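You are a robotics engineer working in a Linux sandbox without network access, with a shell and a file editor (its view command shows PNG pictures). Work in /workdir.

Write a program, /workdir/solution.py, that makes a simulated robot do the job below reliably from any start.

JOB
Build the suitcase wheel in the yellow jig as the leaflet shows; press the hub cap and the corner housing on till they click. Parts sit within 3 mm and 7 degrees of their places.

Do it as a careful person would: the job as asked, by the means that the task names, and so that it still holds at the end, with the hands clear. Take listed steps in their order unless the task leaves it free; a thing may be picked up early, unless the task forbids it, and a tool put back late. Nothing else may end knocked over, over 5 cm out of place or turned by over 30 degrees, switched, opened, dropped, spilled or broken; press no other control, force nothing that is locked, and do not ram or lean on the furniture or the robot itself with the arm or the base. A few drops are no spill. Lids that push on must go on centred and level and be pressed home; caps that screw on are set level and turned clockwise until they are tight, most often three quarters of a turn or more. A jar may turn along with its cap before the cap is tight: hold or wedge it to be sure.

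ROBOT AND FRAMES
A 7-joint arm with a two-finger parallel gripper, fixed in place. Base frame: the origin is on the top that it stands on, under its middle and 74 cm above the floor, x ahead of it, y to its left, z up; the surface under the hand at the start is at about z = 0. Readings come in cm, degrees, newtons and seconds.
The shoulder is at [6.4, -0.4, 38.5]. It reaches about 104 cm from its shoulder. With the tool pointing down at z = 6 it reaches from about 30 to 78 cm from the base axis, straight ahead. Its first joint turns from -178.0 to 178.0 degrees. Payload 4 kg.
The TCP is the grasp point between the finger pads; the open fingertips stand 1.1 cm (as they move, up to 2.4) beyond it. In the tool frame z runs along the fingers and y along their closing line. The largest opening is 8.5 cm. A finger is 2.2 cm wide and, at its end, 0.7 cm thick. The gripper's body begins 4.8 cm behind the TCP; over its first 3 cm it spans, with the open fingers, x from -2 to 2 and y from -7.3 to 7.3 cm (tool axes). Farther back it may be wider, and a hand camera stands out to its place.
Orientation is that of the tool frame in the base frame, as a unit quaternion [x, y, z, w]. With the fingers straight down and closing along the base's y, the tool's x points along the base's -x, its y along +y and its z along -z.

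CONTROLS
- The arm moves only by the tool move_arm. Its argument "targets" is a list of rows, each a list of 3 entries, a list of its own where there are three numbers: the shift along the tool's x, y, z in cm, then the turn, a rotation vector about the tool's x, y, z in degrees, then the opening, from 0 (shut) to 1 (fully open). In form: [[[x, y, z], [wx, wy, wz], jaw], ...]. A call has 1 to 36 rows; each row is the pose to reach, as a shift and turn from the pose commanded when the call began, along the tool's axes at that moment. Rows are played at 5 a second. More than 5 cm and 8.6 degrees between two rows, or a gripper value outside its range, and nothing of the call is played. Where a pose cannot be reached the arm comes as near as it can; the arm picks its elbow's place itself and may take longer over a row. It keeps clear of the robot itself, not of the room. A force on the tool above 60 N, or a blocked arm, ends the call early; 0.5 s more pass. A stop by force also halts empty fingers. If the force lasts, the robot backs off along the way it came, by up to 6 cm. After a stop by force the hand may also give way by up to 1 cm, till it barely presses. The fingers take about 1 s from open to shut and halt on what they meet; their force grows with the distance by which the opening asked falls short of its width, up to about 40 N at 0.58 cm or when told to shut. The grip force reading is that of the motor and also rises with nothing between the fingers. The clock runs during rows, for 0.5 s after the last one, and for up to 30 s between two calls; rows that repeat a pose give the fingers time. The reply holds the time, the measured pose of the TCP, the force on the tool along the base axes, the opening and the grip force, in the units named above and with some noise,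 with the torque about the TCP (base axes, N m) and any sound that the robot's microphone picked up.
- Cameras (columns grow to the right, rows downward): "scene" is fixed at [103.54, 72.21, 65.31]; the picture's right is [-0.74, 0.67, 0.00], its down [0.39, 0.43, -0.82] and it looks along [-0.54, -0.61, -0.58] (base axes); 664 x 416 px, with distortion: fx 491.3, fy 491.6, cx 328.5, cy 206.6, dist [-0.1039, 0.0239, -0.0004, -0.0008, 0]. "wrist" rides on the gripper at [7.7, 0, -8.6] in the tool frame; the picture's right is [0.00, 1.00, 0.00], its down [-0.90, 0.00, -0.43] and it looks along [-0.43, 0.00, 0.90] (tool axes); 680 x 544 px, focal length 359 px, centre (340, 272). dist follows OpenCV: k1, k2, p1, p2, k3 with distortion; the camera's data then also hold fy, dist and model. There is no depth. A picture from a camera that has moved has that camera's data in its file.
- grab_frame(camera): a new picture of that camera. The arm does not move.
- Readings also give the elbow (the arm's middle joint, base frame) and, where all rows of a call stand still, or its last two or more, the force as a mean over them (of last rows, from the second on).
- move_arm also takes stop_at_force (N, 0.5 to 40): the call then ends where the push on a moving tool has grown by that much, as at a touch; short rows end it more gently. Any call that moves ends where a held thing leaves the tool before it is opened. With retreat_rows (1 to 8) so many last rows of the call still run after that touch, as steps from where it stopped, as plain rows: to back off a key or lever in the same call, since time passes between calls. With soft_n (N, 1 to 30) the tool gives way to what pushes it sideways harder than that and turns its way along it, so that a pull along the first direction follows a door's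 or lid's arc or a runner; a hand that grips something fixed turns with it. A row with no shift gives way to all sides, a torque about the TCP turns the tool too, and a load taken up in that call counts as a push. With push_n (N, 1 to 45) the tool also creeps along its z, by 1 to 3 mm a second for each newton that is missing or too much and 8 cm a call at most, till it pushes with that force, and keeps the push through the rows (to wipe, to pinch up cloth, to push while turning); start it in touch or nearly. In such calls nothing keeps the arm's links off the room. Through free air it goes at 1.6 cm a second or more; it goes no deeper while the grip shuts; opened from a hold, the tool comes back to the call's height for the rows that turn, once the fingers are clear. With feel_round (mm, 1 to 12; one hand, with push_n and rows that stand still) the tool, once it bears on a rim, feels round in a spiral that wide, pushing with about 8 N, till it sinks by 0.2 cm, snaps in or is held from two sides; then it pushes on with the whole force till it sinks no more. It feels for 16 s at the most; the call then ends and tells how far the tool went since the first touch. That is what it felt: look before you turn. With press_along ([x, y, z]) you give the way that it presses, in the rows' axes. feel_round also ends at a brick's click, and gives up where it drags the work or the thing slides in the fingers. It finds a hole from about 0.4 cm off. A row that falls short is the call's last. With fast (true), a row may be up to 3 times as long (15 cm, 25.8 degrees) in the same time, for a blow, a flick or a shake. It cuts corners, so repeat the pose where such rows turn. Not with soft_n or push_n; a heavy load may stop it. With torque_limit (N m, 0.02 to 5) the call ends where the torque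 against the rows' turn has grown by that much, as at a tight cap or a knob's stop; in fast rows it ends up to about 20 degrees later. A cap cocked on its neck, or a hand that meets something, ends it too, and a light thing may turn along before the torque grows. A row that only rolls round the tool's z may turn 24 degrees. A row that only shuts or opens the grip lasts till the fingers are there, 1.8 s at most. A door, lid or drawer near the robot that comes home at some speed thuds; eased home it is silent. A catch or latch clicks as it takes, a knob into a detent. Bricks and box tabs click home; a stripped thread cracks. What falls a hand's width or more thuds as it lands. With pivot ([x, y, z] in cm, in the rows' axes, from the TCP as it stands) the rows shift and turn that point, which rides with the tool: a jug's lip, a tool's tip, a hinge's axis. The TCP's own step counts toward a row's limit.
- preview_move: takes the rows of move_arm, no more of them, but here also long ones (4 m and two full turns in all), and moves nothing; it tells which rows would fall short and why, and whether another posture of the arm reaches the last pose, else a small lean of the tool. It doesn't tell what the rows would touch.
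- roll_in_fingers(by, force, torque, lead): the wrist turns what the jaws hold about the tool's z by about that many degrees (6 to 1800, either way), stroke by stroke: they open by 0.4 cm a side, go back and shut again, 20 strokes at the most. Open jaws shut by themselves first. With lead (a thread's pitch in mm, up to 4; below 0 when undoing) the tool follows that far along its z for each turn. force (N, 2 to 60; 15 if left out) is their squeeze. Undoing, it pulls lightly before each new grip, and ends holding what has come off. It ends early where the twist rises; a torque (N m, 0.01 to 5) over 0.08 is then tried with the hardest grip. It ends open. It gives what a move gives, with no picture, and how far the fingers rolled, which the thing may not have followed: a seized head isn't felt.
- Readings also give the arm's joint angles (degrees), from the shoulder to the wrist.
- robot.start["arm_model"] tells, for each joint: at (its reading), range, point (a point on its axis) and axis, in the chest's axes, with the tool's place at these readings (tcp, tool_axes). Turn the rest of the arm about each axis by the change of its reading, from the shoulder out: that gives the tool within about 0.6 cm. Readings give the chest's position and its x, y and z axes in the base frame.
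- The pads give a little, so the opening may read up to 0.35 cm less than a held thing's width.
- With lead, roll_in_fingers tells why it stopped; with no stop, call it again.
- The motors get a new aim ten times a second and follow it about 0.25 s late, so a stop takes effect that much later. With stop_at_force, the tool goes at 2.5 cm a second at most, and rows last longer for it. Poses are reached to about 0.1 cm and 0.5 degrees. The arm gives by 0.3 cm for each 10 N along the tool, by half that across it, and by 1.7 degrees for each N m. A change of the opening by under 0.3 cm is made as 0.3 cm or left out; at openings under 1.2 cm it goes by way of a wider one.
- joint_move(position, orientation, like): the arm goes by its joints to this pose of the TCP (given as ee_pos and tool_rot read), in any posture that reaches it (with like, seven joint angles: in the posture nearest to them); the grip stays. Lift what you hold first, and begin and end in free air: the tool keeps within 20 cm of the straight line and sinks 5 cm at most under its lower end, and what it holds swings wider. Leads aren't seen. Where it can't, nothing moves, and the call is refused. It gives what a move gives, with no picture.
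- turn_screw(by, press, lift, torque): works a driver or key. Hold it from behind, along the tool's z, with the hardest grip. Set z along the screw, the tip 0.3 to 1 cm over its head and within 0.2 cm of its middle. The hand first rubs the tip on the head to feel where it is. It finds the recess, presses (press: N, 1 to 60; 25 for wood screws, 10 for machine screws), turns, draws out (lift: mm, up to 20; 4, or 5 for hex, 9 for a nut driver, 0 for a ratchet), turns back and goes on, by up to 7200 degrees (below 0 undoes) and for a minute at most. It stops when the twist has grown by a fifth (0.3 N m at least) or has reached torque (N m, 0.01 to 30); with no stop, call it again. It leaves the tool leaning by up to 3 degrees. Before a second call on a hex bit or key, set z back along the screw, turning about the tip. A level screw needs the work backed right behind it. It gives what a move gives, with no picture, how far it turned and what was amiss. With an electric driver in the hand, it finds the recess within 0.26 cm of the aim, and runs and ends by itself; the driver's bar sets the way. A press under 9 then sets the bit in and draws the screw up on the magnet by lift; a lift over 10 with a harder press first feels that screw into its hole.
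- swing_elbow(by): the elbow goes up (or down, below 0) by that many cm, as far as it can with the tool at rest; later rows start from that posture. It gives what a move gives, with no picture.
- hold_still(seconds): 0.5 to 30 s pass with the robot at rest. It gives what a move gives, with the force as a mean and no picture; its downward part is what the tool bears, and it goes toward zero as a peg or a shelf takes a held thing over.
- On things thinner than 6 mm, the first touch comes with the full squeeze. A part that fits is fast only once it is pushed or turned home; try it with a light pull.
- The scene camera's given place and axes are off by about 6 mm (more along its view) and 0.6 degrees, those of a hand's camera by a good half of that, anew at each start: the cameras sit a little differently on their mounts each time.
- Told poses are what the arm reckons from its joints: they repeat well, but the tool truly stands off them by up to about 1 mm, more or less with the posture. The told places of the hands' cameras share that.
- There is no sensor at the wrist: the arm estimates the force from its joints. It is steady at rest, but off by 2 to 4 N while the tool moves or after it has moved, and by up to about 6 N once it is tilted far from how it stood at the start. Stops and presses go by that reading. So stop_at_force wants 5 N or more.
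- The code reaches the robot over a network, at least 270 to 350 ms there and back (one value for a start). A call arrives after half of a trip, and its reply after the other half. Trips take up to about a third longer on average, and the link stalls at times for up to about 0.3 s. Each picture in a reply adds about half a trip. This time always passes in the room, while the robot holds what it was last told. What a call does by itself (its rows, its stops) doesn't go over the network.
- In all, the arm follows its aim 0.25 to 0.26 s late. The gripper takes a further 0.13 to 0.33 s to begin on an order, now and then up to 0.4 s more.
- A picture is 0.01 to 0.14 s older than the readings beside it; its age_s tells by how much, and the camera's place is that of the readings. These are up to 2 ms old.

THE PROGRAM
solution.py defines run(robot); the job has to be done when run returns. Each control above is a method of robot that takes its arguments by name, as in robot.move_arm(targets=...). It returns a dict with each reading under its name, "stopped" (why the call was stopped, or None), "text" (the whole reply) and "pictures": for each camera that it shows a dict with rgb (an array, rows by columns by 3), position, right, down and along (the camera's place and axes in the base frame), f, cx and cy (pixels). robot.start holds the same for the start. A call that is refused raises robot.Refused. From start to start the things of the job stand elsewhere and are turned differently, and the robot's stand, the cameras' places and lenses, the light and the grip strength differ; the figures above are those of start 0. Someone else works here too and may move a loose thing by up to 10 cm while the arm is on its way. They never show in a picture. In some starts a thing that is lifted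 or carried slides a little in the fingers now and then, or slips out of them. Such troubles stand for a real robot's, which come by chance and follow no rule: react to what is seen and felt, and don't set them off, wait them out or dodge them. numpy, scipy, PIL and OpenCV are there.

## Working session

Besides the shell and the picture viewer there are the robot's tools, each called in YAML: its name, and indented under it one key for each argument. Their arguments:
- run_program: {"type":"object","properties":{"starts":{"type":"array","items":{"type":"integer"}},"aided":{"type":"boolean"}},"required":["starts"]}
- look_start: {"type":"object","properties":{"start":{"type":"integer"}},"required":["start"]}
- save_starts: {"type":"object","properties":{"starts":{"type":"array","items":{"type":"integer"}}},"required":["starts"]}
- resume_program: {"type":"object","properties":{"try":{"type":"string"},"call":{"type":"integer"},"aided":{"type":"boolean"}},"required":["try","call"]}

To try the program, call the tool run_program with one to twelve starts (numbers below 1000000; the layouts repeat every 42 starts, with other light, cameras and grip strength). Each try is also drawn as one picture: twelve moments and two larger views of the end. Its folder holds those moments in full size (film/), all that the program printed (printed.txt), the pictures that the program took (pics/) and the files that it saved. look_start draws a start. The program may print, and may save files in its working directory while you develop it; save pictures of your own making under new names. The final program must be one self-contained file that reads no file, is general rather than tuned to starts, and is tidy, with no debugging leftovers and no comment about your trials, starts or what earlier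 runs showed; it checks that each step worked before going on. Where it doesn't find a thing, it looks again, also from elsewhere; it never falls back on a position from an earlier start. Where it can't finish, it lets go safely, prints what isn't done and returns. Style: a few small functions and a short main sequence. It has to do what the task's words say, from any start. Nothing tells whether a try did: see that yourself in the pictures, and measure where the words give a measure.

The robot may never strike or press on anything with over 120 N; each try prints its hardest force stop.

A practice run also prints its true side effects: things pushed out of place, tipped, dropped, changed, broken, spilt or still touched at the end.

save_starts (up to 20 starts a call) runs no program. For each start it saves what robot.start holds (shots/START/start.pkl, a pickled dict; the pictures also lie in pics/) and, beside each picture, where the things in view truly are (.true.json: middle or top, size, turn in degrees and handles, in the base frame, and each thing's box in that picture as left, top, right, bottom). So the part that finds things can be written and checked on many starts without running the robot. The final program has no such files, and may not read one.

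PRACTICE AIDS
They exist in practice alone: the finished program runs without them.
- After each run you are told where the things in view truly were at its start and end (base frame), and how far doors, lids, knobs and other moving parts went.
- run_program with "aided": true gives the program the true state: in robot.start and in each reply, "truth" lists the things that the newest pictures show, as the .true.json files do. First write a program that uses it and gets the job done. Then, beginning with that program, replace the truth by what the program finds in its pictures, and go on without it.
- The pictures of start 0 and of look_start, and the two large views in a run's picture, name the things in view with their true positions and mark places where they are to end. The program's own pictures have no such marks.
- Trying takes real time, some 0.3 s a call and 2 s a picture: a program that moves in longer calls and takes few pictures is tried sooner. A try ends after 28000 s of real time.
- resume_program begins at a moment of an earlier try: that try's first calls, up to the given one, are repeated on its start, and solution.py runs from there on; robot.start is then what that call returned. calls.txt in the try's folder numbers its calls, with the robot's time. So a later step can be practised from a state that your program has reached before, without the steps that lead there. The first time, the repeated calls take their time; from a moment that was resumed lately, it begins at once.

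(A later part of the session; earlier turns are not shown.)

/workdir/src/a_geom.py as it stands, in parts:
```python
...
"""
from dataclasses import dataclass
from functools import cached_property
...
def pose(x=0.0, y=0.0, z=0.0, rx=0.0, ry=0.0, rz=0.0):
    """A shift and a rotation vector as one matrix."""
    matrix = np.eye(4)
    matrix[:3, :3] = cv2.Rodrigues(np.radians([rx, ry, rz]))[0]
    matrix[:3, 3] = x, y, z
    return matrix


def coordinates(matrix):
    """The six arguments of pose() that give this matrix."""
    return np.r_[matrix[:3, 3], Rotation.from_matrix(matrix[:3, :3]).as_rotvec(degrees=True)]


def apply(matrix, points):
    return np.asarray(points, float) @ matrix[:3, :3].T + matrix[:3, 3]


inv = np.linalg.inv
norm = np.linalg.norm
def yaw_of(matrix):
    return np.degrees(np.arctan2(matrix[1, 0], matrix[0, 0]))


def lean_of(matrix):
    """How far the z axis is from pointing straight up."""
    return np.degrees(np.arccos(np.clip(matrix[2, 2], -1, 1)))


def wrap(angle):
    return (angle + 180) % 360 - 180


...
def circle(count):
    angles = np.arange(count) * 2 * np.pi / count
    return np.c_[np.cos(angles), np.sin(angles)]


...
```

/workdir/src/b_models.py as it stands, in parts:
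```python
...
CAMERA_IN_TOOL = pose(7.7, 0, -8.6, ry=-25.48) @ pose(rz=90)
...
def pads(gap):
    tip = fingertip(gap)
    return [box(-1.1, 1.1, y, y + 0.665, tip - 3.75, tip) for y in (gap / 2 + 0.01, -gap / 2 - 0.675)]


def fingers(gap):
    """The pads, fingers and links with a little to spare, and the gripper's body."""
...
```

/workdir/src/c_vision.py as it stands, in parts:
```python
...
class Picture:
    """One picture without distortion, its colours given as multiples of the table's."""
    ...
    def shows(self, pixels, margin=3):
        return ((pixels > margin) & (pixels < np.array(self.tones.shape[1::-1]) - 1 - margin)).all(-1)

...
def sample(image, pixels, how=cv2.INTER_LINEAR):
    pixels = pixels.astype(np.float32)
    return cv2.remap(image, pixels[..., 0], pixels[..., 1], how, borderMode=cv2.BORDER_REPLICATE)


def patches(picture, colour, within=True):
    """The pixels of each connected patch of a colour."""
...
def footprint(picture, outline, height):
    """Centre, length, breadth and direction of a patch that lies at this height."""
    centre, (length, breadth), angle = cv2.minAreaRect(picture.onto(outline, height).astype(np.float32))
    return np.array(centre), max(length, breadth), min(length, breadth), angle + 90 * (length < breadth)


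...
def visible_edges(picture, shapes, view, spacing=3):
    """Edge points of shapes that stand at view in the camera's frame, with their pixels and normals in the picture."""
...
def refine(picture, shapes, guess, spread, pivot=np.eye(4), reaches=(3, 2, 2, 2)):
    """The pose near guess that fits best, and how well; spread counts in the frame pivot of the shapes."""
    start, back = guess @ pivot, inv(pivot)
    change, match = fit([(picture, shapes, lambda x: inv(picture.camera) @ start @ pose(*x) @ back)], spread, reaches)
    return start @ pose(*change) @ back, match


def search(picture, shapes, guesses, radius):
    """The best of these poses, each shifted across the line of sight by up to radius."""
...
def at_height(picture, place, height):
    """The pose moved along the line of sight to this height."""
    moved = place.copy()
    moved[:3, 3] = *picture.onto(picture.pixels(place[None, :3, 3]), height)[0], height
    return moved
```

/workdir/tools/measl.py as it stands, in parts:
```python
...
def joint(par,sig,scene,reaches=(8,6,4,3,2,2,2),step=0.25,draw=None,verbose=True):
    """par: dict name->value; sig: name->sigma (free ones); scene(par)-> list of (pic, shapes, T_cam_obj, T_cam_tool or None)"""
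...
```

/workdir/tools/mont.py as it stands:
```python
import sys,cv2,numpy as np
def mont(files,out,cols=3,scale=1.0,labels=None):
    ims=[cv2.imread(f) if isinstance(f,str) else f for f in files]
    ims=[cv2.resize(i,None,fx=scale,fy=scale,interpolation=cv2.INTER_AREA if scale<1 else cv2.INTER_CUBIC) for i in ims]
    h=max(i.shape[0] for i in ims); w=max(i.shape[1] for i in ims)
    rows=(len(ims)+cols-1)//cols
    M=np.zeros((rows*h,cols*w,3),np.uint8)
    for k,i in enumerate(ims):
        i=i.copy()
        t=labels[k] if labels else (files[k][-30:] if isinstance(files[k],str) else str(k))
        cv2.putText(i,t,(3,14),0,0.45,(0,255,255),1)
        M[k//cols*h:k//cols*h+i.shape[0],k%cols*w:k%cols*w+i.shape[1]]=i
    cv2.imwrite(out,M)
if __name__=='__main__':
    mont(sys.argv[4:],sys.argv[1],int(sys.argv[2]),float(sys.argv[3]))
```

```bash
cd /workdir; cat > /tmp/t.py <<'E'
import pickle,numpy as np,glob
exec(open('src/a_geom.py').read()); exec(open('src/b_models.py').read())
np.set_printoptions(precision=3,suppress=True,linewidth=200)
def f(d,p):
    T=np.eye(4); T[:3,:3]=Rotation.from_quat(d['tool_rot']).as_matrix(); T[:3,3]=d['ee_pos']
    C=np.eye(4); C[:3,:3]=Rotation.from_matrix(np.c_[p['right'],p['down'],p['along']]).as_matrix(); C[:3,3]=p['position']
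    K=C@inv(CAMERA_IN_TOOL)
    return coordinates(inv(T)@K),K[:3,3]-T[:3,3]
for s in (1,4,11):
    d=pickle.load(open(f'shots/{s}/start.pkl','rb')); print(s,*f(d,d['pictures']['wrist']))
    for n in ['grip100','grip60','grip0']+[f'jig{i}' for i in range(7)]:
        d=pickle.load(open(f'runs/006_start{s}/x_{n}.pkl','rb')); print('  ',n,*f(d['last'],d['pic']),d['last']['tool_rot'],d['last']['ee_pos'])
print(d['last']['text'])
E
python /tmp/t.py
```

```text
1 [ 0.007  0.08   0.025 -0.019  0.112 -0.128] [-0.007  0.08  -0.025]
   grip100 [-0.029  0.085  0.018 -0.031  0.084 -0.084] [-0.011  0.089 -0.018] [-0.222, 0.975, 0.001, 0.0] [52.21, 22.21, 33.98]
   grip60 [-0.029  0.086  0.018 -0.032  0.083 -0.087] [-0.011  0.09  -0.018] [-0.222, 0.975, 0.001, 0.0] [52.21, 22.21, 33.98]
   grip0 [-0.029  0.085  0.017 -0.028  0.078 -0.087] [-0.01   0.09  -0.017] [-0.222, 0.975, 0.001, 0.0] [52.21, 22.21, 33.98]
   jig0 [-0.065  0.069  0.007 -0.025  0.08  -0.096] [ 0.029  0.09  -0.007] [-0.222, 0.975, 0.001, 0.0] [53.25, 22.71, 13.48]
   jig1 [-0.024  0.072  0.039 -0.043  0.2   -0.07 ] [-0.01   0.075 -0.038] [-0.222, 0.975, 0.001, 0.001] [50.65, 21.48, 23.17]
   jig2 [-0.097  0.085  0.05  -0.034  0.207 -0.065] [-0.061  0.114 -0.049] [-0.622, 0.783, 0.003, 0.0] [51.74, 22.89, 16.04]
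   jig3 [ 0.061  0.002  0.021  0.09   0.126 -0.103] [-0.043  0.043 -0.021] [0.374, 0.928, -0.003, 0.002] [53.13, 21.35, 13.48]
   jig4 [-0.034  0.048  0.015  0.031  0.08  -0.083] [0.012 0.06  0.001] [-0.22, 0.952, 0.046, 0.207] [49.68, 20.97, 11.27]
   jig5 [-0.062  0.068 -0.029  0.026  0.019 -0.104] [0.031 0.091 0.006] [-0.219, 0.959, -0.041, -0.172] [57.22, 24.62, 12.26]
   jig6 [ 0.047 -0.039  0.034  0.125 -0.071 -0.141] [-0.016  0.059 -0.034] [0.84, 0.542, 0.003, 0.003] [51.77, 21.08, 13.54]
4 [ 0.075 -0.01   0.024 -0.043  0.101  0.045] [-0.075 -0.01  -0.024]
   grip100 [ 0.034  0.024  0.014 -0.089  0.026 -0.042] [-0.041  0.004 -0.014] [-0.256, 0.967, 0.0, 0.0] [53.35, 26.88, 33.94]
   grip60 [ 0.034  0.024  0.014 -0.089  0.026 -0.042] [-0.041  0.004 -0.014] [-0.256, 0.967, 0.0, 0.0] [53.35, 26.88, 33.93]
   grip0 [ 0.048  0.021  0.014 -0.094  0.03  -0.04 ] [-0.052 -0.005 -0.014] [-0.256, 0.967, 0.0, 0.0] [53.35, 26.89, 33.91]
   jig0 [ 0.042  0.004 -0.01  -0.095  0.075 -0.051] [-0.039 -0.017  0.01 ] [-0.256, 0.967, 0.0, 0.0] [54.43, 27.51, 13.42]
   jig1 [ 0.024  0.052  0.018 -0.087  0.057 -0.055] [-0.046  0.033 -0.018] [-0.256, 0.967, 0.0, 0.0] [51.85, 25.98, 23.14]
   jig2 [ 0.012  0.083  0.002 -0.078  0.06  -0.018] [-0.084  0.008 -0.002] [-0.616, 0.787, 0.0, -0.002] [52.8, 27.37, 16.68]
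   jig3 [ 0.073 -0.012 -0.018  0.1    0.087  0.044] [-0.064  0.039  0.017] [0.344, 0.939, 0.001, 0.001] [54.29, 26.18, 13.43]
   jig4 [ 0.037  0.027 -0.038 -0.149  0.07   0.107] [-0.056 -0.001  0.019] [-0.25, 0.944, 0.055, 0.207] [50.89, 25.57, 11.24]
   jig5 [ 0.047  0.065  0.012 -0.098  0.043  0.04 ] [-0.074  0.032  0.005] [-0.254, 0.951, -0.043, -0.169] [58.22, 29.72, 12.21]
   jig6 [-0.029 -0.08   0.005  0.239 -0.045 -0.035] [-0.084  0.001 -0.006] [0.821, 0.571, 0.004, 0.001] [52.97, 25.85, 13.46]
11 [-0.033  0.068  0.025  0.011  0.114  0.005] [ 0.033  0.068 -0.025]
   grip100 [-0.075  0.054  0.025 -0.01   0.    -0.007] [ 0.026  0.089 -0.025] [-0.324, 0.946, 0.001, 0.0] [38.03, 24.95, 34.03]
   grip60 [-0.088  0.056  0.016 -0.009  0.005 -0.009] [ 0.036  0.098 -0.016] [-0.324, 0.946, 0.001, 0.0] [38.02, 24.94, 34.02]
   grip0 [-0.081  0.048  0.017 -0.008  0.011 -0.008] [ 0.035  0.088 -0.016] [-0.324, 0.946, 0.001, 0.0] [38.02, 24.94, 34.0]
   jig0 [-0.096  0.016 -0.027 -0.017 -0.013 -0.016] [0.066 0.072 0.027] [-0.324, 0.946, 0.001, 0.0] [38.95, 25.65, 13.47]
   jig1 [-0.069  0.049  0.035 -0.162  0.069 -0.018] [ 0.025  0.081 -0.035] [-0.324, 0.946, 0.0, 0.001] [36.67, 23.84, 23.15]
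   jig2 [-0.098 -0.003 -0.029 -0.138  0.021  0.011] [-0.023  0.095  0.03 ] [0.797, -0.604, -0.001, 0.0] [37.68, 26.0, 13.81]
   jig3 [ 0.016  0.049  0.025  0.081  0.109 -0.039] [ 0.014  0.05  -0.024] [0.296, 0.955, 0.001, 0.001] [38.97, 24.13, 13.81]
   jig4 [-0.107  0.044  0.05  -0.088  0.063  0.036] [ 0.071  0.104 -0.001] [-0.297, 0.931, 0.064, 0.204] [35.61, 23.12, 11.68]
   jig5 [-0.052  0.036 -0.026 -0.155 -0.005  0.008] [0.026 0.062 0.006] [-0.298, 0.937, -0.054, -0.171] [42.49, 28.08, 12.54]
   jig6 [ 0.051  0.008 -0.003  0.135 -0.085  0.021] [0.02  0.047 0.003] [0.791, 0.612, 0.0, -0.002] [37.65, 23.67, 13.8]
clock: 51.9
ee_pos: [37.65, 23.67, 13.8]
tool_rot: [0.791, 0.612, 0.0, -0.002]
contact_force: [0.8, -0.8, 0.6]
mean force: [0.67, -0.9, 0.3]
torque: [0.14, 0.27, 0.09]
finger_gap: 8.53
gripper_force: 0.1
joint angles: [-4.2, 60.0, -68.0, 114.4, 68.0, 59.7, -22.8]
elbow: [42.01, -3.58, 59.98]
joints allow a turn about the tool's z of: [280.0, -200.0]
chest position: [-0.02, 0.01, 38.47]
chest axes: [[1.0, 0.0, 0.0], [0.0, 1.0, 0.0], [0.0, 0.0, 1.0]]
```

```bash
cd /workdir; python tools/mont.py view/a.png 4 0.62 shots/{1,2,4,6,7,11,12,14,19,22,23,25}/pics/000_scene.png
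```

```text
(no output)
```

View /workdir/view/a.png

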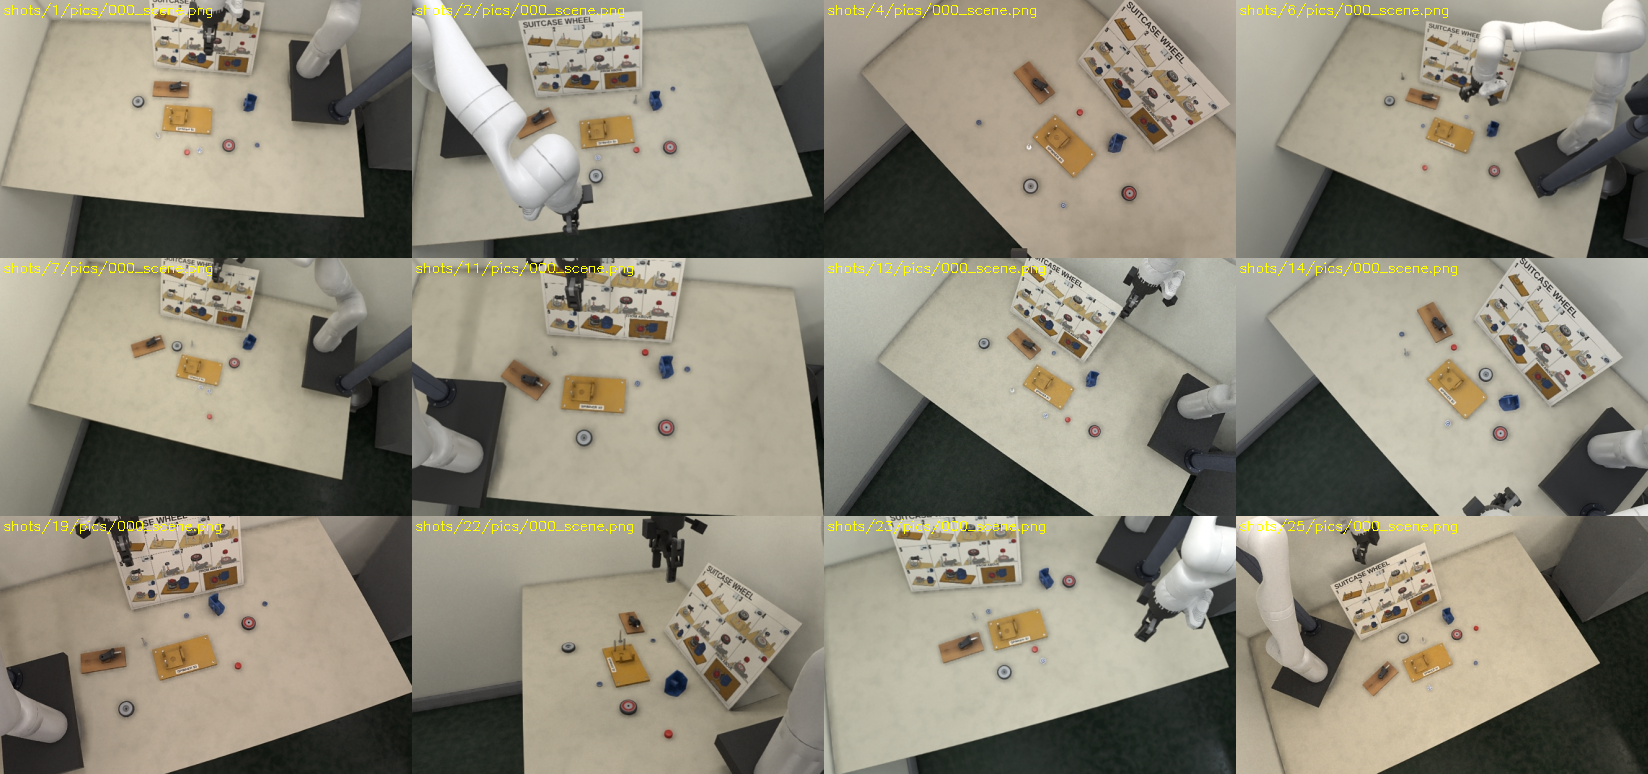

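```bash
cd /workdir; cat > src/d_arm.py <<'E'


# ---------------------------------------------------------------- the arm

SHOULDER, UPPER_ARM, FOREARM, HAND = np.array([6.0, 0, 38.5]), 42.1, 31.4, 31.0
FLIP = pose(rx=180)


class Trouble(Exception):
    """A step did not work."""


def heading(point):
    return np.degrees(np.arctan2(point[1], point[0] - SHOULDER[0]))


def raised(place, by):
    return pose(z=by) @ place


def polar(tool):
    """Radius, heading, height, lean (two angles) and twist; at no twist the camera is on the far side of the hand."""
    turn = heading(tool[:3, 3])
    local = pose(rz=-turn) @ pose(-SHOULDER[0]) @ tool @ FLIP
    lean = np.array([-local[1, 2], local[0, 2]]) * lean_of(local) / (norm(local[:2, 2]) + 1e-12)
    return np.r_[local[0, 3], turn, local[2, 3], lean, yaw_of(pose(0, 0, 0, *-lean) @ local)]


def from_polar(radius, turn, height, lean_x, lean_y, twist):
    return pose(SHOULDER[0], rz=turn) @ pose(radius, 0, height, lean_x, lean_y) @ pose(rz=twist) @ FLIP


def arc(start, end, step=4.0):
    """Poses from one set of polar coordinates to another, round the robot's base."""
    change = abs(end - start)
    length = norm([change[0], change[2], np.radians(change[1]) * max(start[0], end[0])])
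    count = int(max(length / step, (change[1] + change[5] + norm(change[3:5])) / 7)) + 1
    return [from_polar(*between) for between in np.linspace(start, end, count + 1)[1:]]


def line(start, end, step):
    change = coordinates(inv(start) @ end)
    count = int(max(norm(change[:3]) / step, norm(change[3:]) / 7)) + 1
    return [start @ pose(*change * k / count) for k in range(1, count + 1)]


def reachable(tool):
    """Whether the arm takes this pose with its elbow up and some room at every joint."""
    wrist = tool[:3, 3] - HAND * tool[:3, 2] - SHOULDER
    span = norm(wrist)
    if not 26.5 < span < 70.5 or abs(polar(tool)[5]) > 140:
        return False
    slope = np.arcsin(wrist[2] / span) - np.arccos((FOREARM ** 2 + span ** 2 - UPPER_ARM ** 2) / (2 * FOREARM * span))
    forearm = np.r_[np.cos(slope) * wrist[:2] / norm(wrist[:2]), np.sin(slope)]
    return 12 < np.degrees(np.arccos(forearm @ tool[:3, 2])) < 110


def camera_pose(target, distance, twist=0.0, slant=0.0):
    """The tool pose from which the camera looks at target, slanting back toward the hand's side by slant."""
    tool = pose(*target, rz=heading(target) + twist) @ FLIP @ pose(ry=25.48 - slant)
    return tool @ pose(*-apply(CAMERA_IN_TOOL, (0, 0, distance)))


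class Arm:
    def __init__(self, robot):
        self.robot, self.jaw, self.mount, self.table = robot, 1.0, np.eye(4), None
        self.bias = Picture(robot.start["pictures"]["wrist"]).tool[:3, 3] - robot.start["ee_pos"]
        self.read(robot.start)

    def read(self, reply):
        self.reply, self.gap, self.force = reply, reply["finger_gap"], np.array(reply["contact_force"])
        self.tool = pose(*reply["ee_pos"] + self.bias, *Rotation.from_quat(reply["tool_rot"]).as_rotvec(degrees=True))

    def follow(self, path, **options):
        """Go through these poses; False if something stopped the arm."""
        start = self.tool
        for first in range(0, len(path), 24):
            rows = [coordinates(inv(start) @ place) for place in path[first:first + 24]]
            targets = [[row[:3].tolist(), row[3:].tolist(), self.jaw] for row in rows]
            self.read(self.robot.move_arm(targets=targets, **options))
            if self.reply["stopped"]:
                return False
            start = path[first + len(rows) - 1]
        return True

    def move(self, target, step=3.0, **options):
        return self.follow(line(self.tool, target, step) + [target], **options)

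    def settle(self, target):
        """Go to a nearby pose, as exactly as the arm can."""
        for _ in range(3):
            error = coordinates(inv(self.tool) @ target)
            if norm(error[:3]) < 0.03 and norm(error[3:]) < 0.25 or not self.move(target):
                return

    def open(self, gap):
        self.jaw = float(np.clip(gap / FULL_GAP, 0, 1))
        self.follow([self.tool] * 2)

    def unwind(self):
        """Lift the hand, turn the camera to its far side and put the elbow up."""
        self.move(raised(self.tool, max(0.0, 35 - self.tool[2, 3])))
        start, last_joint = polar(self.tool), self.reply["joint angles"][6]
        start[5] = last_joint + wrap(start[5] - last_joint)
        self.follow(arc(start, start * (1, 1, 1, 0, 0, 0)))
        with suppress(self.robot.Refused):
            self.read(self.robot.swing_elbow(by=30))

    def look(self):
        data = self.robot.grab_frame(camera="wrist")["pictures"]["wrist"]
        picture = Picture(data, self.table, self.mount)
        picture.screens = [(fingers(self.gap), picture.tool)]
        self.tool = picture.tool
        return picture
E
cat > src/e_find.py <<'E'


# ---------------------------------------------------------------- finding the things


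def jig_guesses(picture):
    """Both ways that the jig may lie in the patch of yellow that is most like its plate."""
    prints = [footprint(picture, outline, PLATE_TOP) for outline in patches(picture, "yellow")]
    prints = [(abs(length - 20) + abs(breadth - 11.5), centre, angle) for centre, length, breadth, angle in prints]
    misfit, centre, angle = min(prints, key=lambda entry: entry[0], default=(99, None, None))
    return [pose(*centre, rz=angle + turn) @ pose(-3.75) for turn in (0, 180)] if misfit < 7 else []


def find_leaflet(picture, jig):
    """The place of the leaflet's face, found by the colours of its print among the places behind the jig."""
    tones = cv2.GaussianBlur(picture.tones, (0, 0), 1.5)
    points = np.array([(u, 0, v) for spots in LEAFLET_PRINT.values() for u, v in spots])
    colours = np.array([colour for colour, spots in LEAFLET_PRINT.items() for _ in spots])
    shifts = np.dstack(np.meshgrid(np.arange(-25, 30, 0.5), np.arange(6, 40, 0.5), 0)).reshape(-1, 3) @ jig[:3, :3].T
    best = np.inf, None
    for turn in range(-24, 25, 2):
        face = jig @ pose(rz=turn) @ pose(rx=-LEAFLET_LEAN)
        pixels = picture.pixels(apply(face, points) + shifts[:, None])
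        misfit = np.where(picture.shows(pixels), np.minimum(norm(sample(tones, pixels) - colours, axis=2), 0.5), 0.35).mean(1)
        if misfit.min() < best[0]:
            best = misfit.min(), pose(*shifts[misfit.argmin()]) @ face
    return best
E
sed -i 's/^from dataclasses import dataclass/from contextlib import suppress\nfrom dataclasses import dataclass/' src/a_geom.py
cat > build.sh <<'E'
#!/bin/bash
cd /workdir; cat src/[a-z]_*.py > solution.py
if [ -n "$1" ]; then cat tools/dev_tail.py >> solution.py; fi
if [ -n "$2" ]; then cat "$2" >> solution.py; fi
E
chmod +x build.sh
cat > tools/load.py <<'E'
import glob,pickle,json,time,sys
sys.path.insert(0,'/workdir/tools')
for _f in sorted(glob.glob('/workdir/src/[a-z]_*.py')): exec(compile(open(_f).read(),_f,'exec'))
from mont import mont
np.set_printoptions(precision=2,suppress=True,linewidth=200)
E
cat > /tmp/t.py <<'E'
exec(open('/workdir/tools/load.py').read())
for s in range(32):
    d=pickle.load(open(f'shots/{s}/start.pkl','rb'))
    th=[t for c in ('scene','wrist') for t in json.load(open(f'shots/{s}/pics/000_{c}.true.json'))['things'] if 'leaflet' in t['name']]
    t0=time.time()
    p=Picture(d['pictures']['scene']); g=jig_guesses(p)
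    if not g: print(s,'none'); continue
    r=sorted([(*find_leaflet(p,j),j) for j in g],key=lambda e:e[0])
    m,f,j=r[0]
    c=apply(f,[0,0,0])+9.65*(f@pose(rx=28))[:3,1]
    print(s,'jig',j[:2,3],round(yaw_of(j)),'leaf %.2f/%.2f'%(m,r[1][0]),c[:2],round(yaw_of(f)),(inv(j)@f)[:2,3],'true',(th[0]['centre'][:2],th[0]['yaw']) if th else '', '%.1fs'%(time.time()-t0))
E
python /tmp/t.py
```

```text
0 jig [60.61 15.85] -180 leaf 0.11/0.28 [ 62.04 -15.29] -178 [-1.  21.5] true  1.2s
1 jig [55.93 22.64] -179 leaf 0.15/0.30 [47.93 -9.59] 179 [ 8.  22.5] true ([47.8, -10.2], 179.0) 1.2s
2 jig [44.02 -8.12] 0 leaf 0.11/0.29 [43.15 19.  ] -4 [-1.5 17.5] true  1.1s
3 jig [51.08 22.61] 180 leaf 0.16/0.28 [39.18 -4.85] -172 [13. 18.] true  1.2s
4 jig [55.88 29.76] -135 leaf 0.11/0.30 [73.63  0.8 ] -143 [ 6.5 23.5] true  1.1s
5 jig [60.48 11.76] 179 leaf 0.14/0.31 [ 58.3  -21.85] -177 [ 2.5 24. ] true ([59.1, -20.7], -175.0) 1.0s
6 jig [34.21 44.96] -135 leaf 0.28/0.30 [54.97 22.41] -139 [ 0.5 21. ] true ([57.2, 21.8], -128.0) 1.0s
7 jig [62.04 20.06] -180 leaf 0.15/0.30 [ 62.69 -14.08] -180 [-0.5 24.5] true ([61.8, -11.5], -178.0) 1.0s
8 jig [60.93 16.28] -180 leaf 0.14/0.30 [ 52.34 -13.25] 170 [ 7. 20.] true ([52.4, -12.2], 172.0) 1.0s
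9 jig [50.83 11.67] 179 leaf 0.14/0.30 [ 38.24 -21.8 ] 175 [11.5 24. ] true  1.0s
10 jig [60.56 13.35] -180 leaf 0.19/0.30 [ 58.51 -18.16] 170 [ 0.5 22. ] true ([58.4, -19.6], 170.0) 1.0s
11 jig [34.29 24.64] 0 leaf 0.14/0.29 [41.28 54.25] -2 [ 6.5 20. ] true ([41.0, 52.5], 0.0) 1.0s
12 jig [61.2  21.07] 180 leaf 0.15/0.31 [70.45 -7.58] 176 [-10.  19.] true ([70.5, -6.7], 176.0) 1.1s
13 jig [60.8  22.09] -180 leaf 0.11/0.29 [ 62.55 -12.55] 178 [-2. 25.] true  1.0s
14 jig [56.74 15.93] 180 leaf 0.12/0.30 [ 45.56 -15.11] 174 [10.  21.5] true  1.0s
15 jig [55.36 17.09] -180 leaf 0.11/0.29 [ 55.34 -17.06] -178 [ 0.5 24.5] true ([55.9, -17.0], -177.0) 1.0s
16 jig [60.88 22.32] -180 leaf 0.13/0.29 [ 50.7  -11.87] 178 [10.  24.5] true  1.0s
17 jig [55.39 22.32] 179 leaf 0.13/0.29 [ 42.41 -10.11] -173 [14. 23.] true ([42.7, -10.0], -172.0) 0.9s
18 jig [49.91 23.08] 180 leaf 0.10/0.31 [54.9 -6.1] 178 [-5.5 19.5] true  0.9s
19 jig [44.77 14.12] 0 leaf 0.14/0.29 [56.19 46.23] -2 [11.  22.5] true ([55.5, 44.5], -2.0) 0.9s
20 jig [60.47 21.83] -179 leaf 0.15/0.29 [ 60.2 -10.3] 177 [ 0.  22.5] true ([60.6, -9.8], 178.0) 0.9s
21 jig [48.44 16.18] -135 leaf 0.13/0.30 [68.39 -3.65] -131 [ 0.5 18.5] true  0.9s
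22 jig [ 22.58 -54.79] 90 leaf 0.14/0.30 [ -9.12 -46.34] 92 [ 9. 22.] true ([-9.1, -46.5], 94.0) 1.0s
23 jig [26.7  58.49] -134 leaf 0.12/0.30 [55.09 43.24] -146 [-11.   21.5] true  1.0s
24 jig [52.19 16.69] -180 leaf 0.13/0.30 [ 49.25 -13.96] 176 [ 2.5 21. ] true  0.9s
25 jig [43.88 19.07] 45 leaf 0.13/0.30 [20.89 43.67] 47 [ 1.5 24. ] true ([20.4, 43.2], 49.0) 1.0s
26 jig [55.27 17.8 ] 180 leaf 0.20/0.29 [ 44.72 -13.33] 180 [10.5 21.5] true ([45.8, -13.7], -178.0) 0.9s
27 jig [60.86 21.28] -180 leaf 0.12/0.29 [64.52 -9.29] 174 [-4.5 21. ] true ([64.4, -8.2], 175.0) 0.9s
28 jig [59.81 16.04] -179 leaf 0.29/0.29 [ 47.89 -17.24] -175 [13.  23.5] true ([47.4, -16.2], -175.0) 0.9s
29 jig [60.27 22.69] 179 leaf 0.14/0.30 [47.6  -6.73] 171 [11. 20.] true  1.0s
30 jig [62.51 22.33] 180 leaf 0.12/0.29 [67.34 -4.29] 176 [-5.5 17. ] true  1.0s
31 jig [55.56 23.81] 179 leaf 0.16/0.29 [50.49 -7.78] -179 [ 5. 22.] true  1.0s
```

```bash
cd /workdir; cat >> src/e_find.py <<'E'


def calibrate(pictures, jig, gap):
    """How the camera truly sits on the hand and where the jig is, from several views of the jig and the pads."""
    sightings = [(pictures[0], pads(gap), lambda x: inv(CAMERA_IN_TOOL @ pose(*x[:6])))]
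    sightings += [(picture, JIG, lambda x, told=picture.told: inv(told @ pose(*x[:6])) @ jig @ pose(*x[6:]))
                  for picture in pictures]
    found, match = fit(sightings, [0.4] * 3 + [0.6] * 3 + [0.5, 0.5, 0.15, 0.15, 0.15, 1], (16, 12, 9, 7, 5, 4, 3, 2, 2, 2))
    return pose(*found[:6]), jig @ pose(*found[6:]), match
E
cat > tools/draw.py <<'E'
def overlay(picture,things,zoom=None,size=600,base=None):
    """things: list of (shapes, place). zoom: None or (centre pixel, half size)"""
    img=np.clip(picture.tones*np.array([190,185,170]),0,255).astype(np.uint8)[...,::-1].copy()
    pts=[]
    for shapes,place in things:
        _,px,_=visible_edges(picture,shapes,inv(picture.camera)@place,spacing=3)
        pts.append(px)
    if zoom is None: c=np.array([340,272]); h=340; 
    elif zoom=='auto':
        a=pts[0] if len(pts[0]) else np.array([[340.,272]])
        c=(a.min(0)+a.max(0))/2; h=max(25,(a.max(0)-a.min(0)).max()*0.75)
    else: c,h=np.array(zoom[0]),zoom[1]
    k=size/(2*h)
    M=np.array([[k,0,size/2-k*c[0]],[0,k,size/2-k*c[1]]])
    out=cv2.warpAffine(img,M,(size,size),flags=cv2.INTER_CUBIC)
    cols=[(0,255,0),(255,0,255),(255,255,0),(0,128,255)]
    for i,px in enumerate(pts):
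        for p in px@M[:,:2].T+M[:,2]:
            cv2.circle(out,(int(p[0]*16),int(p[1]*16)),12,cols[i%4],-1,cv2.LINE_AA,4)
    return out
E
echo "exec(open('/workdir/tools/draw.py').read())" >> tools/load.py
cat > /tmp/t.py <<'E'
exec(open('/workdir/tools/load.py').read())
ims=[]
for s in (1,4,9,14,11):
    d=pickle.load(open(f'shots/{s}/start.pkl','rb'))
    D=[pickle.load(open(f'runs/006_start{s}/x_jig{i}.pkl','rb')) for i in range(7)]
    p=Picture(D[1]['pic']); table=p.table
    P=[Picture(x['pic'],table) for x in D]
    for q in P: q.screens=[(fingers(8.53),q.tool)]
    t0=time.time()
    g=jig_guesses(P[1])
    r=[refine(P[1],JIG,search(P[1],JIG,[j],1.5),[1,1,1,0.5,0.5,3],reaches=(6,4,3,2)) for j in g]
    jig,m=max(r,key=lambda e:e[1])
    print(s,table,[round(e[1],2) for e in r],coordinates(jig))
    jig=at_height(P[1],pose(*jig[:3,3],rz=yaw_of(jig)),0)
    for sel in ([0,1,2,3,4,5,6],[1,2,3,4],[1,3,4,5]):
        mount,J,m=calibrate([P[i] for i in sel],jig,8.53)
        print('   ',coordinates(mount),J[:3,3],round(yaw_of(J),2),J[:2,2]*57.3,round(m,2),'%.1f'%(time.time()-t0))
    for q in P:
        q.camera=q.told@mount
        j,m=refine(q,JIG,J,[.1,.1,.1,.1,.1,.2]); print('        ',coordinates(inv(J)@j),round(m,2))
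    ims.append(overlay(P[0],[(JIG,J),(pads(8.53),P[0].tool)]))
mont(ims,'view/a.png',3)
E
python /tmp/t.py
```

```text
1 [179. 172. 149.] [np.float64(0.3), np.float64(0.79)] [ 56.17  22.04  -0.53  -0.05   0.07 179.88]
    [ 0.04  0.03 -0.5   0.05 -0.    0.09] [55.95 21.99 -0.05] 179.91 [0.12 0.01] 0.75 0.6
    [ 0.04  0.06 -0.55  0.11  0.    0.09] [55.93 21.99 -0.02] 179.92 [ 0.18 -0.03] 0.73 0.9
    [ 0.04  0.02 -0.5   0.05  0.04  0.13] [55.95 22.   -0.05] 179.9 [ 0.1  -0.05] 0.75 1.2
         [ 0.01 -0.   -0.    0.01  0.   -0.02] 0.81
         [-0.   -0.01 -0.07 -0.02  0.03 -0.11] 0.8
         [ 0.03 -0.01 -0.04 -0.05 -0.11  0.01] 0.71
         [ 0.    0.    0.01 -0.05  0.    0.01] 0.78
         [-0.01 -0.01 -0.02 -0.02 -0.    0.02] 0.7
         [-0.   -0.    0.03 -0.    0.09  0.02] 0.81
         [-0.03  0.    0.03  0.04  0.07  0.  ] 0.81
4 [130. 141. 136.] [np.float64(0.28), np.float64(0.49)] [  55.7    30.62   -0.34   -0.4    -0.16 -134.94]
    [-0.27 -0.01 -0.8  -0.11 -0.15 -0.13] [55.82 30.35 -0.  ] -135.02 [ 0.1  -0.06] 0.71 0.6
    [-0.17 -0.05 -0.58 -0.03 -0.39 -0.05] [55.85 30.34 -0.2 ] -135.18 [-0.02  0.02] 0.64 0.9
    [-0.26  0.02 -0.78 -0.08 -0.12 -0.54] [55.81 30.37 -0.02] -134.61 [0.18 0.07] 0.68 1.2
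         [-0.    0.01 -0.01  0.09 -0.03 -0.05] 0.79
         [ 0.01  0.01 -0.03  0.04  0.01 -0.04] 0.77
         [-0.01 -0.03 -0.    0.11  0.08 -0.03] 0.77
         [-0.    0.   -0.01 -0.1  -0.09  0.02] 0.75
         [ 0.    0.03 -0.    0.13 -0.05 -0.15] 0.79
         [-0.01 -0.04 -0.02  0.01  0.03  0.03] 0.79
         [ 0.04 -0.    0.02 -0.23  0.16 -0.07] 0.79
9 [173. 168. 155.] [np.float64(0.37), np.float64(0.73)] [  51.18   11.79    0.58    0.69   -0.21 -179.67]
    [ 0.41 -0.15  0.53  0.4  -0.27  0.65] [50.97 12.01 -0.06] 179.67 [-0.05 -0.02] 0.65 0.6
    [ 0.41 -0.11  0.52  0.5  -0.4   1.37] [50.97 11.95 -0.05] 178.97 [ 0.03 -0.27] 0.64 1.0
    [ 0.38 -0.11  0.52  0.5  -0.36  1.44] [50.96 11.94 -0.05] 178.91 [ 0.04 -0.28] 0.67 1.3
         [-0.02 -0.02  0.01  0.07 -0.08  0.  ] 0.69
         [ 0.   -0.   -0.    0.03 -0.01 -0.02] 0.74
         [-0.04 -0.   -0.04  0.11 -0.11  0.01] 0.62
         [ 0.01 -0.    0.01 -0.09  0.1  -0.02] 0.73
         [ 0.   -0.01 -0.01 -0.14 -0.16  0.15] 0.66
         [-0.    0.   -0.01  0.18  0.02 -0.03] 0.73
         [-0.02 -0.05  0.03  0.08  0.27 -0.01] 0.68
14 [229. 228. 205.] [np.float64(0.38), np.float64(0.82)] [  55.96   17.11   -0.41   -0.31    0.66 -179.73]
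    [ 0.1  -0.06 -0.34 -0.23 -0.53  0.14] [55.94 16.87 -0.02] 179.94 [ 0.02 -0.03] 0.71 0.6
    [ 0.13 -0.01 -0.35 -0.17 -0.62  0.28] [55.96 16.85 -0.01] 179.75 [0.03 0.02] 0.76 0.9
    [ 0.12 -0.04 -0.35 -0.17 -0.59  0.2 ] [55.94 16.87 -0.02] 179.87 [ 0.07 -0.03] 0.75 1.2
         [ 0.02 -0.03  0.02  0.03  0.    0.02] 0.79
         [-0.01 -0.   -0.06 -0.02  0.04 -0.02] 0.82
         [-0.02  0.05  0.01  0.05 -0.01 -0.02] 0.76
         [ 0.    0.    0.01  0.    0.03 -0.02] 0.81
         [-0.02  0.   -0.02 -0.    0.05  0.01] 0.73
         [-0.   -0.01  0.05 -0.01  0.11  0.04] 0.78
         [-0.   -0.01  0.05 -0.02  0.11  0.  ] 0.79
11 [166. 164. 149.] [np.float64(0.33), np.float64(0.78)] [33.73 23.04  0.23  0.11  0.12 -0.15]
    [ 0.11  0.12  0.33  0.01 -0.32  0.15] [33.97 23.18  0.03] -0.41 [ 0.07 -0.02] 0.71 0.6
    [ 0.13  0.16  0.3   0.06 -0.35  0.2 ] [33.96 23.19  0.07] -0.45 [ 0.14 -0.04] 0.72 1.0
    [ 0.12  0.12  0.33  0.01 -0.32  0.2 ] [33.97 23.2   0.02] -0.45 [ 0.07 -0.03] 0.71 1.3
         [-0.01 -0.01  0.01 -0.    0.03 -0.  ] 0.77
         [-0.03 -0.01 -0.02 -0.02 -0.01 -0.01] 0.79
         [-0.01 -0.    0.02  0.01  0.03  0.04] 0.78
         [-0.   -0.01 -0.02 -0.06 -0.06  0.01] 0.75
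         [ 0.   -0.    0.02  0.05  0.09  0.05] 0.75
         [-0.    0.01 -0.01 -0.05 -0.1   0.01] 0.77
         [ 0.02 -0.04  0.02 -0.05 -0.02 -0.01] 0.74
```

View /workdir/view/a.png

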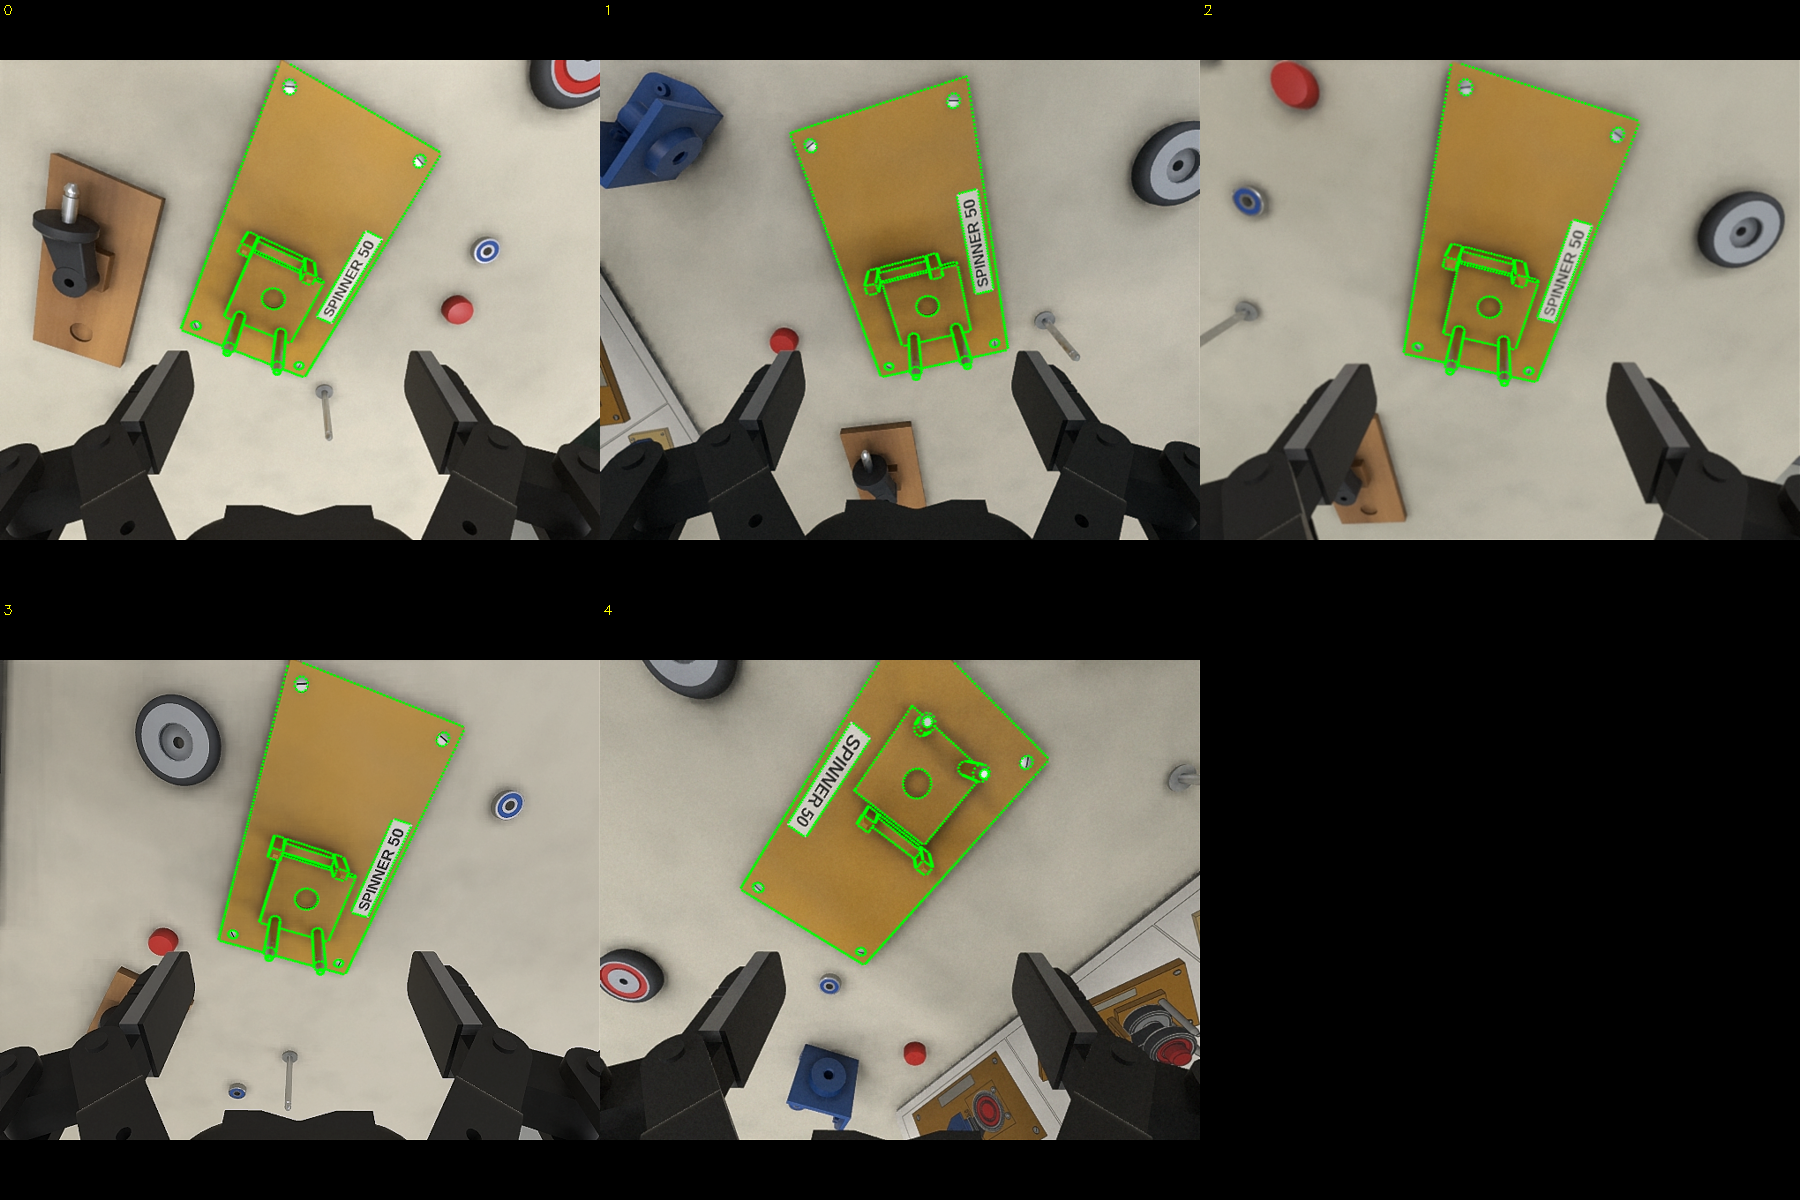

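```bash
cd /workdir; cat > /tmp/t.py <<'E'
exec(open('/workdir/tools/load.py').read())
ims=[]
rng=np.random.default_rng(0)
for s in (1,4,9,14,11):
    D=[pickle.load(open(f'runs/006_start{s}/x_jig{i}.pkl','rb')) for i in range(7)]
    p=Picture(D[1]['pic']); table=p.table
    P=[Picture(x['pic'],table) for x in D]
    t0=time.time()
    g=jig_guesses(P[1])
    r=[refine(P[1],JIG,search(P[1],JIG,[j],1.5),[1,1,1,0.5,0.5,3],reaches=(9,6,4,3,2)) for j in g]
    jig,m=max(r,key=lambda e:e[1])
    print(s,[round(float(e[1]),2) for e in r])
    jig=at_height(P[1],pose(*jig[:3,3],rz=yaw_of(jig)),0)
    for sel in ([0,1,2,3,4,5,6],[1,2,3,4],[1,3,4,5],[1,0,6],[1,4,6]):
        mount,J,m=calibrate([P[i] for i in sel],jig,8.53)
        print('   ',coordinates(mount),J[:3,3],round(yaw_of(J),2),J[:2,2]*57.3,round(m,2),'%.1f'%(time.time()-t0))
    P[1].camera=P[1].told@mount
    ims.append(overlay(P[1],[(pads(8.53),P[1].tool)],zoom=((170,390),80),size=500))
    ims.append(overlay(P[1],[(pads(8.53),P[1].tool)],zoom=((500,390),80),size=500))
mont(ims[:6],'view/a.png',3)
E
python /tmp/t.py
```

```text
1 [0.34, 0.8]
    [ 0.03  0.04 -0.51  0.08  0.04  0.04] [55.95 22.   -0.05] 179.97 [0.13 0.  ] 0.74 0.6
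    [ 0.03  0.05 -0.52  0.12  0.05  0.03] [55.94 21.99 -0.05] 179.98 [ 0.21 -0.02] 0.72 0.9
    [ 0.02  0.04 -0.51  0.09  0.09  0.05] [55.95 22.   -0.05] 179.99 [ 0.13 -0.05] 0.74 1.2
    [ 0.02 -0.06 -0.3   0.05  0.07 -0.01] [55.96 22.   -0.26] -179.98 [0.06 0.02] 0.77 1.4
    [ 0.02  0.04 -0.51  0.06  0.07  0.  ] [55.96 22.   -0.04] 180.0 [0.1  0.03] 0.75 1.6
4 [0.34, 0.76]
    [-0.28 -0.04 -0.77 -0.16 -0.19  0.29] [55.84 30.34 -0.03] -135.41 [ 0.14 -0.13] 0.72 0.6
    [-0.18  0.04 -0.62  0.1  -0.43  0.21] [55.87 30.32 -0.15] -135.43 [ 0.12 -0.02] 0.63 0.9
    [-0.26  0.05 -0.67  0.05 -0.22 -0.14] [55.84 30.33 -0.09] -134.98 [ 0.22 -0.04] 0.6 1.2
    [-0.05 -0.07 -0.33  0.16 -0.41  1.14] [55.82 30.46 -0.49] -136.35 [ 0.1  -0.17] 0.5 1.4
    [ 0.03  0.12 -0.42  0.41 -0.58  0.92] [55.8  30.41 -0.27] -136.12 [-0.19 -0.33] 0.45 1.6
9 [0.36, 0.73]
    [ 0.42 -0.11  0.42  0.38 -0.45  1.67] [50.99 11.94  0.04] 178.65 [-0.03 -0.16] 0.59 0.6
    [ 0.44 -0.09  0.36  0.36 -0.56  2.  ] [50.99 11.91  0.09] 178.32 [ 0.05 -0.35] 0.57 0.9
    [ 0.4  -0.11  0.41  0.41 -0.43  1.74] [50.98 11.94  0.04] 178.59 [-0.02 -0.26] 0.59 1.2
    [ 0.27  0.06  0.21  0.19 -0.41  2.15] [51.15 11.87  0.37] 178.21 [-0.07 -0.25] 0.51 1.4
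    [ 0.31  0.14  0.36  0.49 -0.43  1.44] [51.14 11.88  0.19] 178.85 [ 0.08 -0.28] 0.47 1.6
14 [0.4, 0.82]
    [ 0.1  -0.02 -0.35 -0.14 -0.53  0.14] [55.94 16.87 -0.01] 179.94 [ 0.05 -0.04] 0.7 0.6
    [ 0.12 -0.02 -0.35 -0.17 -0.58  0.21] [55.96 16.85 -0.01] 179.82 [0.04 0.02] 0.76 0.9
    [ 0.11 -0.01 -0.35 -0.1  -0.56  0.18] [55.94 16.87 -0.02] 179.9 [ 0.11 -0.04] 0.74 1.1
    [ 0.06 -0.01 -0.35 -0.12 -0.42 -0.07] [55.92 16.89  0.02] -179.82 [-0.04 -0.02] 0.77 1.4
    [ 0.12 -0.01 -0.35 -0.13 -0.58  0.24] [55.94 16.86 -0.01] 179.79 [0.04 0.03] 0.75 1.6
11 [0.34, 0.78]
    [ 0.1   0.13  0.35  0.06 -0.27 -0.04] [33.98 23.17  0.02] -0.22 [0.1  0.01] 0.7 0.6
    [ 0.12  0.15  0.34  0.08 -0.31  0.08] [33.97 23.19  0.04] -0.32 [ 0.16 -0.01] 0.7 0.9
    [ 0.12  0.14  0.35  0.07 -0.3   0.07] [33.98 23.2   0.02] -0.33 [0.13 0.03] 0.69 1.2
    [ 0.09  0.15  0.4   0.15 -0.25 -0.14] [33.98 23.14 -0.04] -0.14 [0.13 0.06] 0.72 1.5
    [ 0.1   0.14  0.36  0.08 -0.27 -0.05] [33.99 23.16  0.03] -0.21 [0.17 0.04] 0.67 1.7
```

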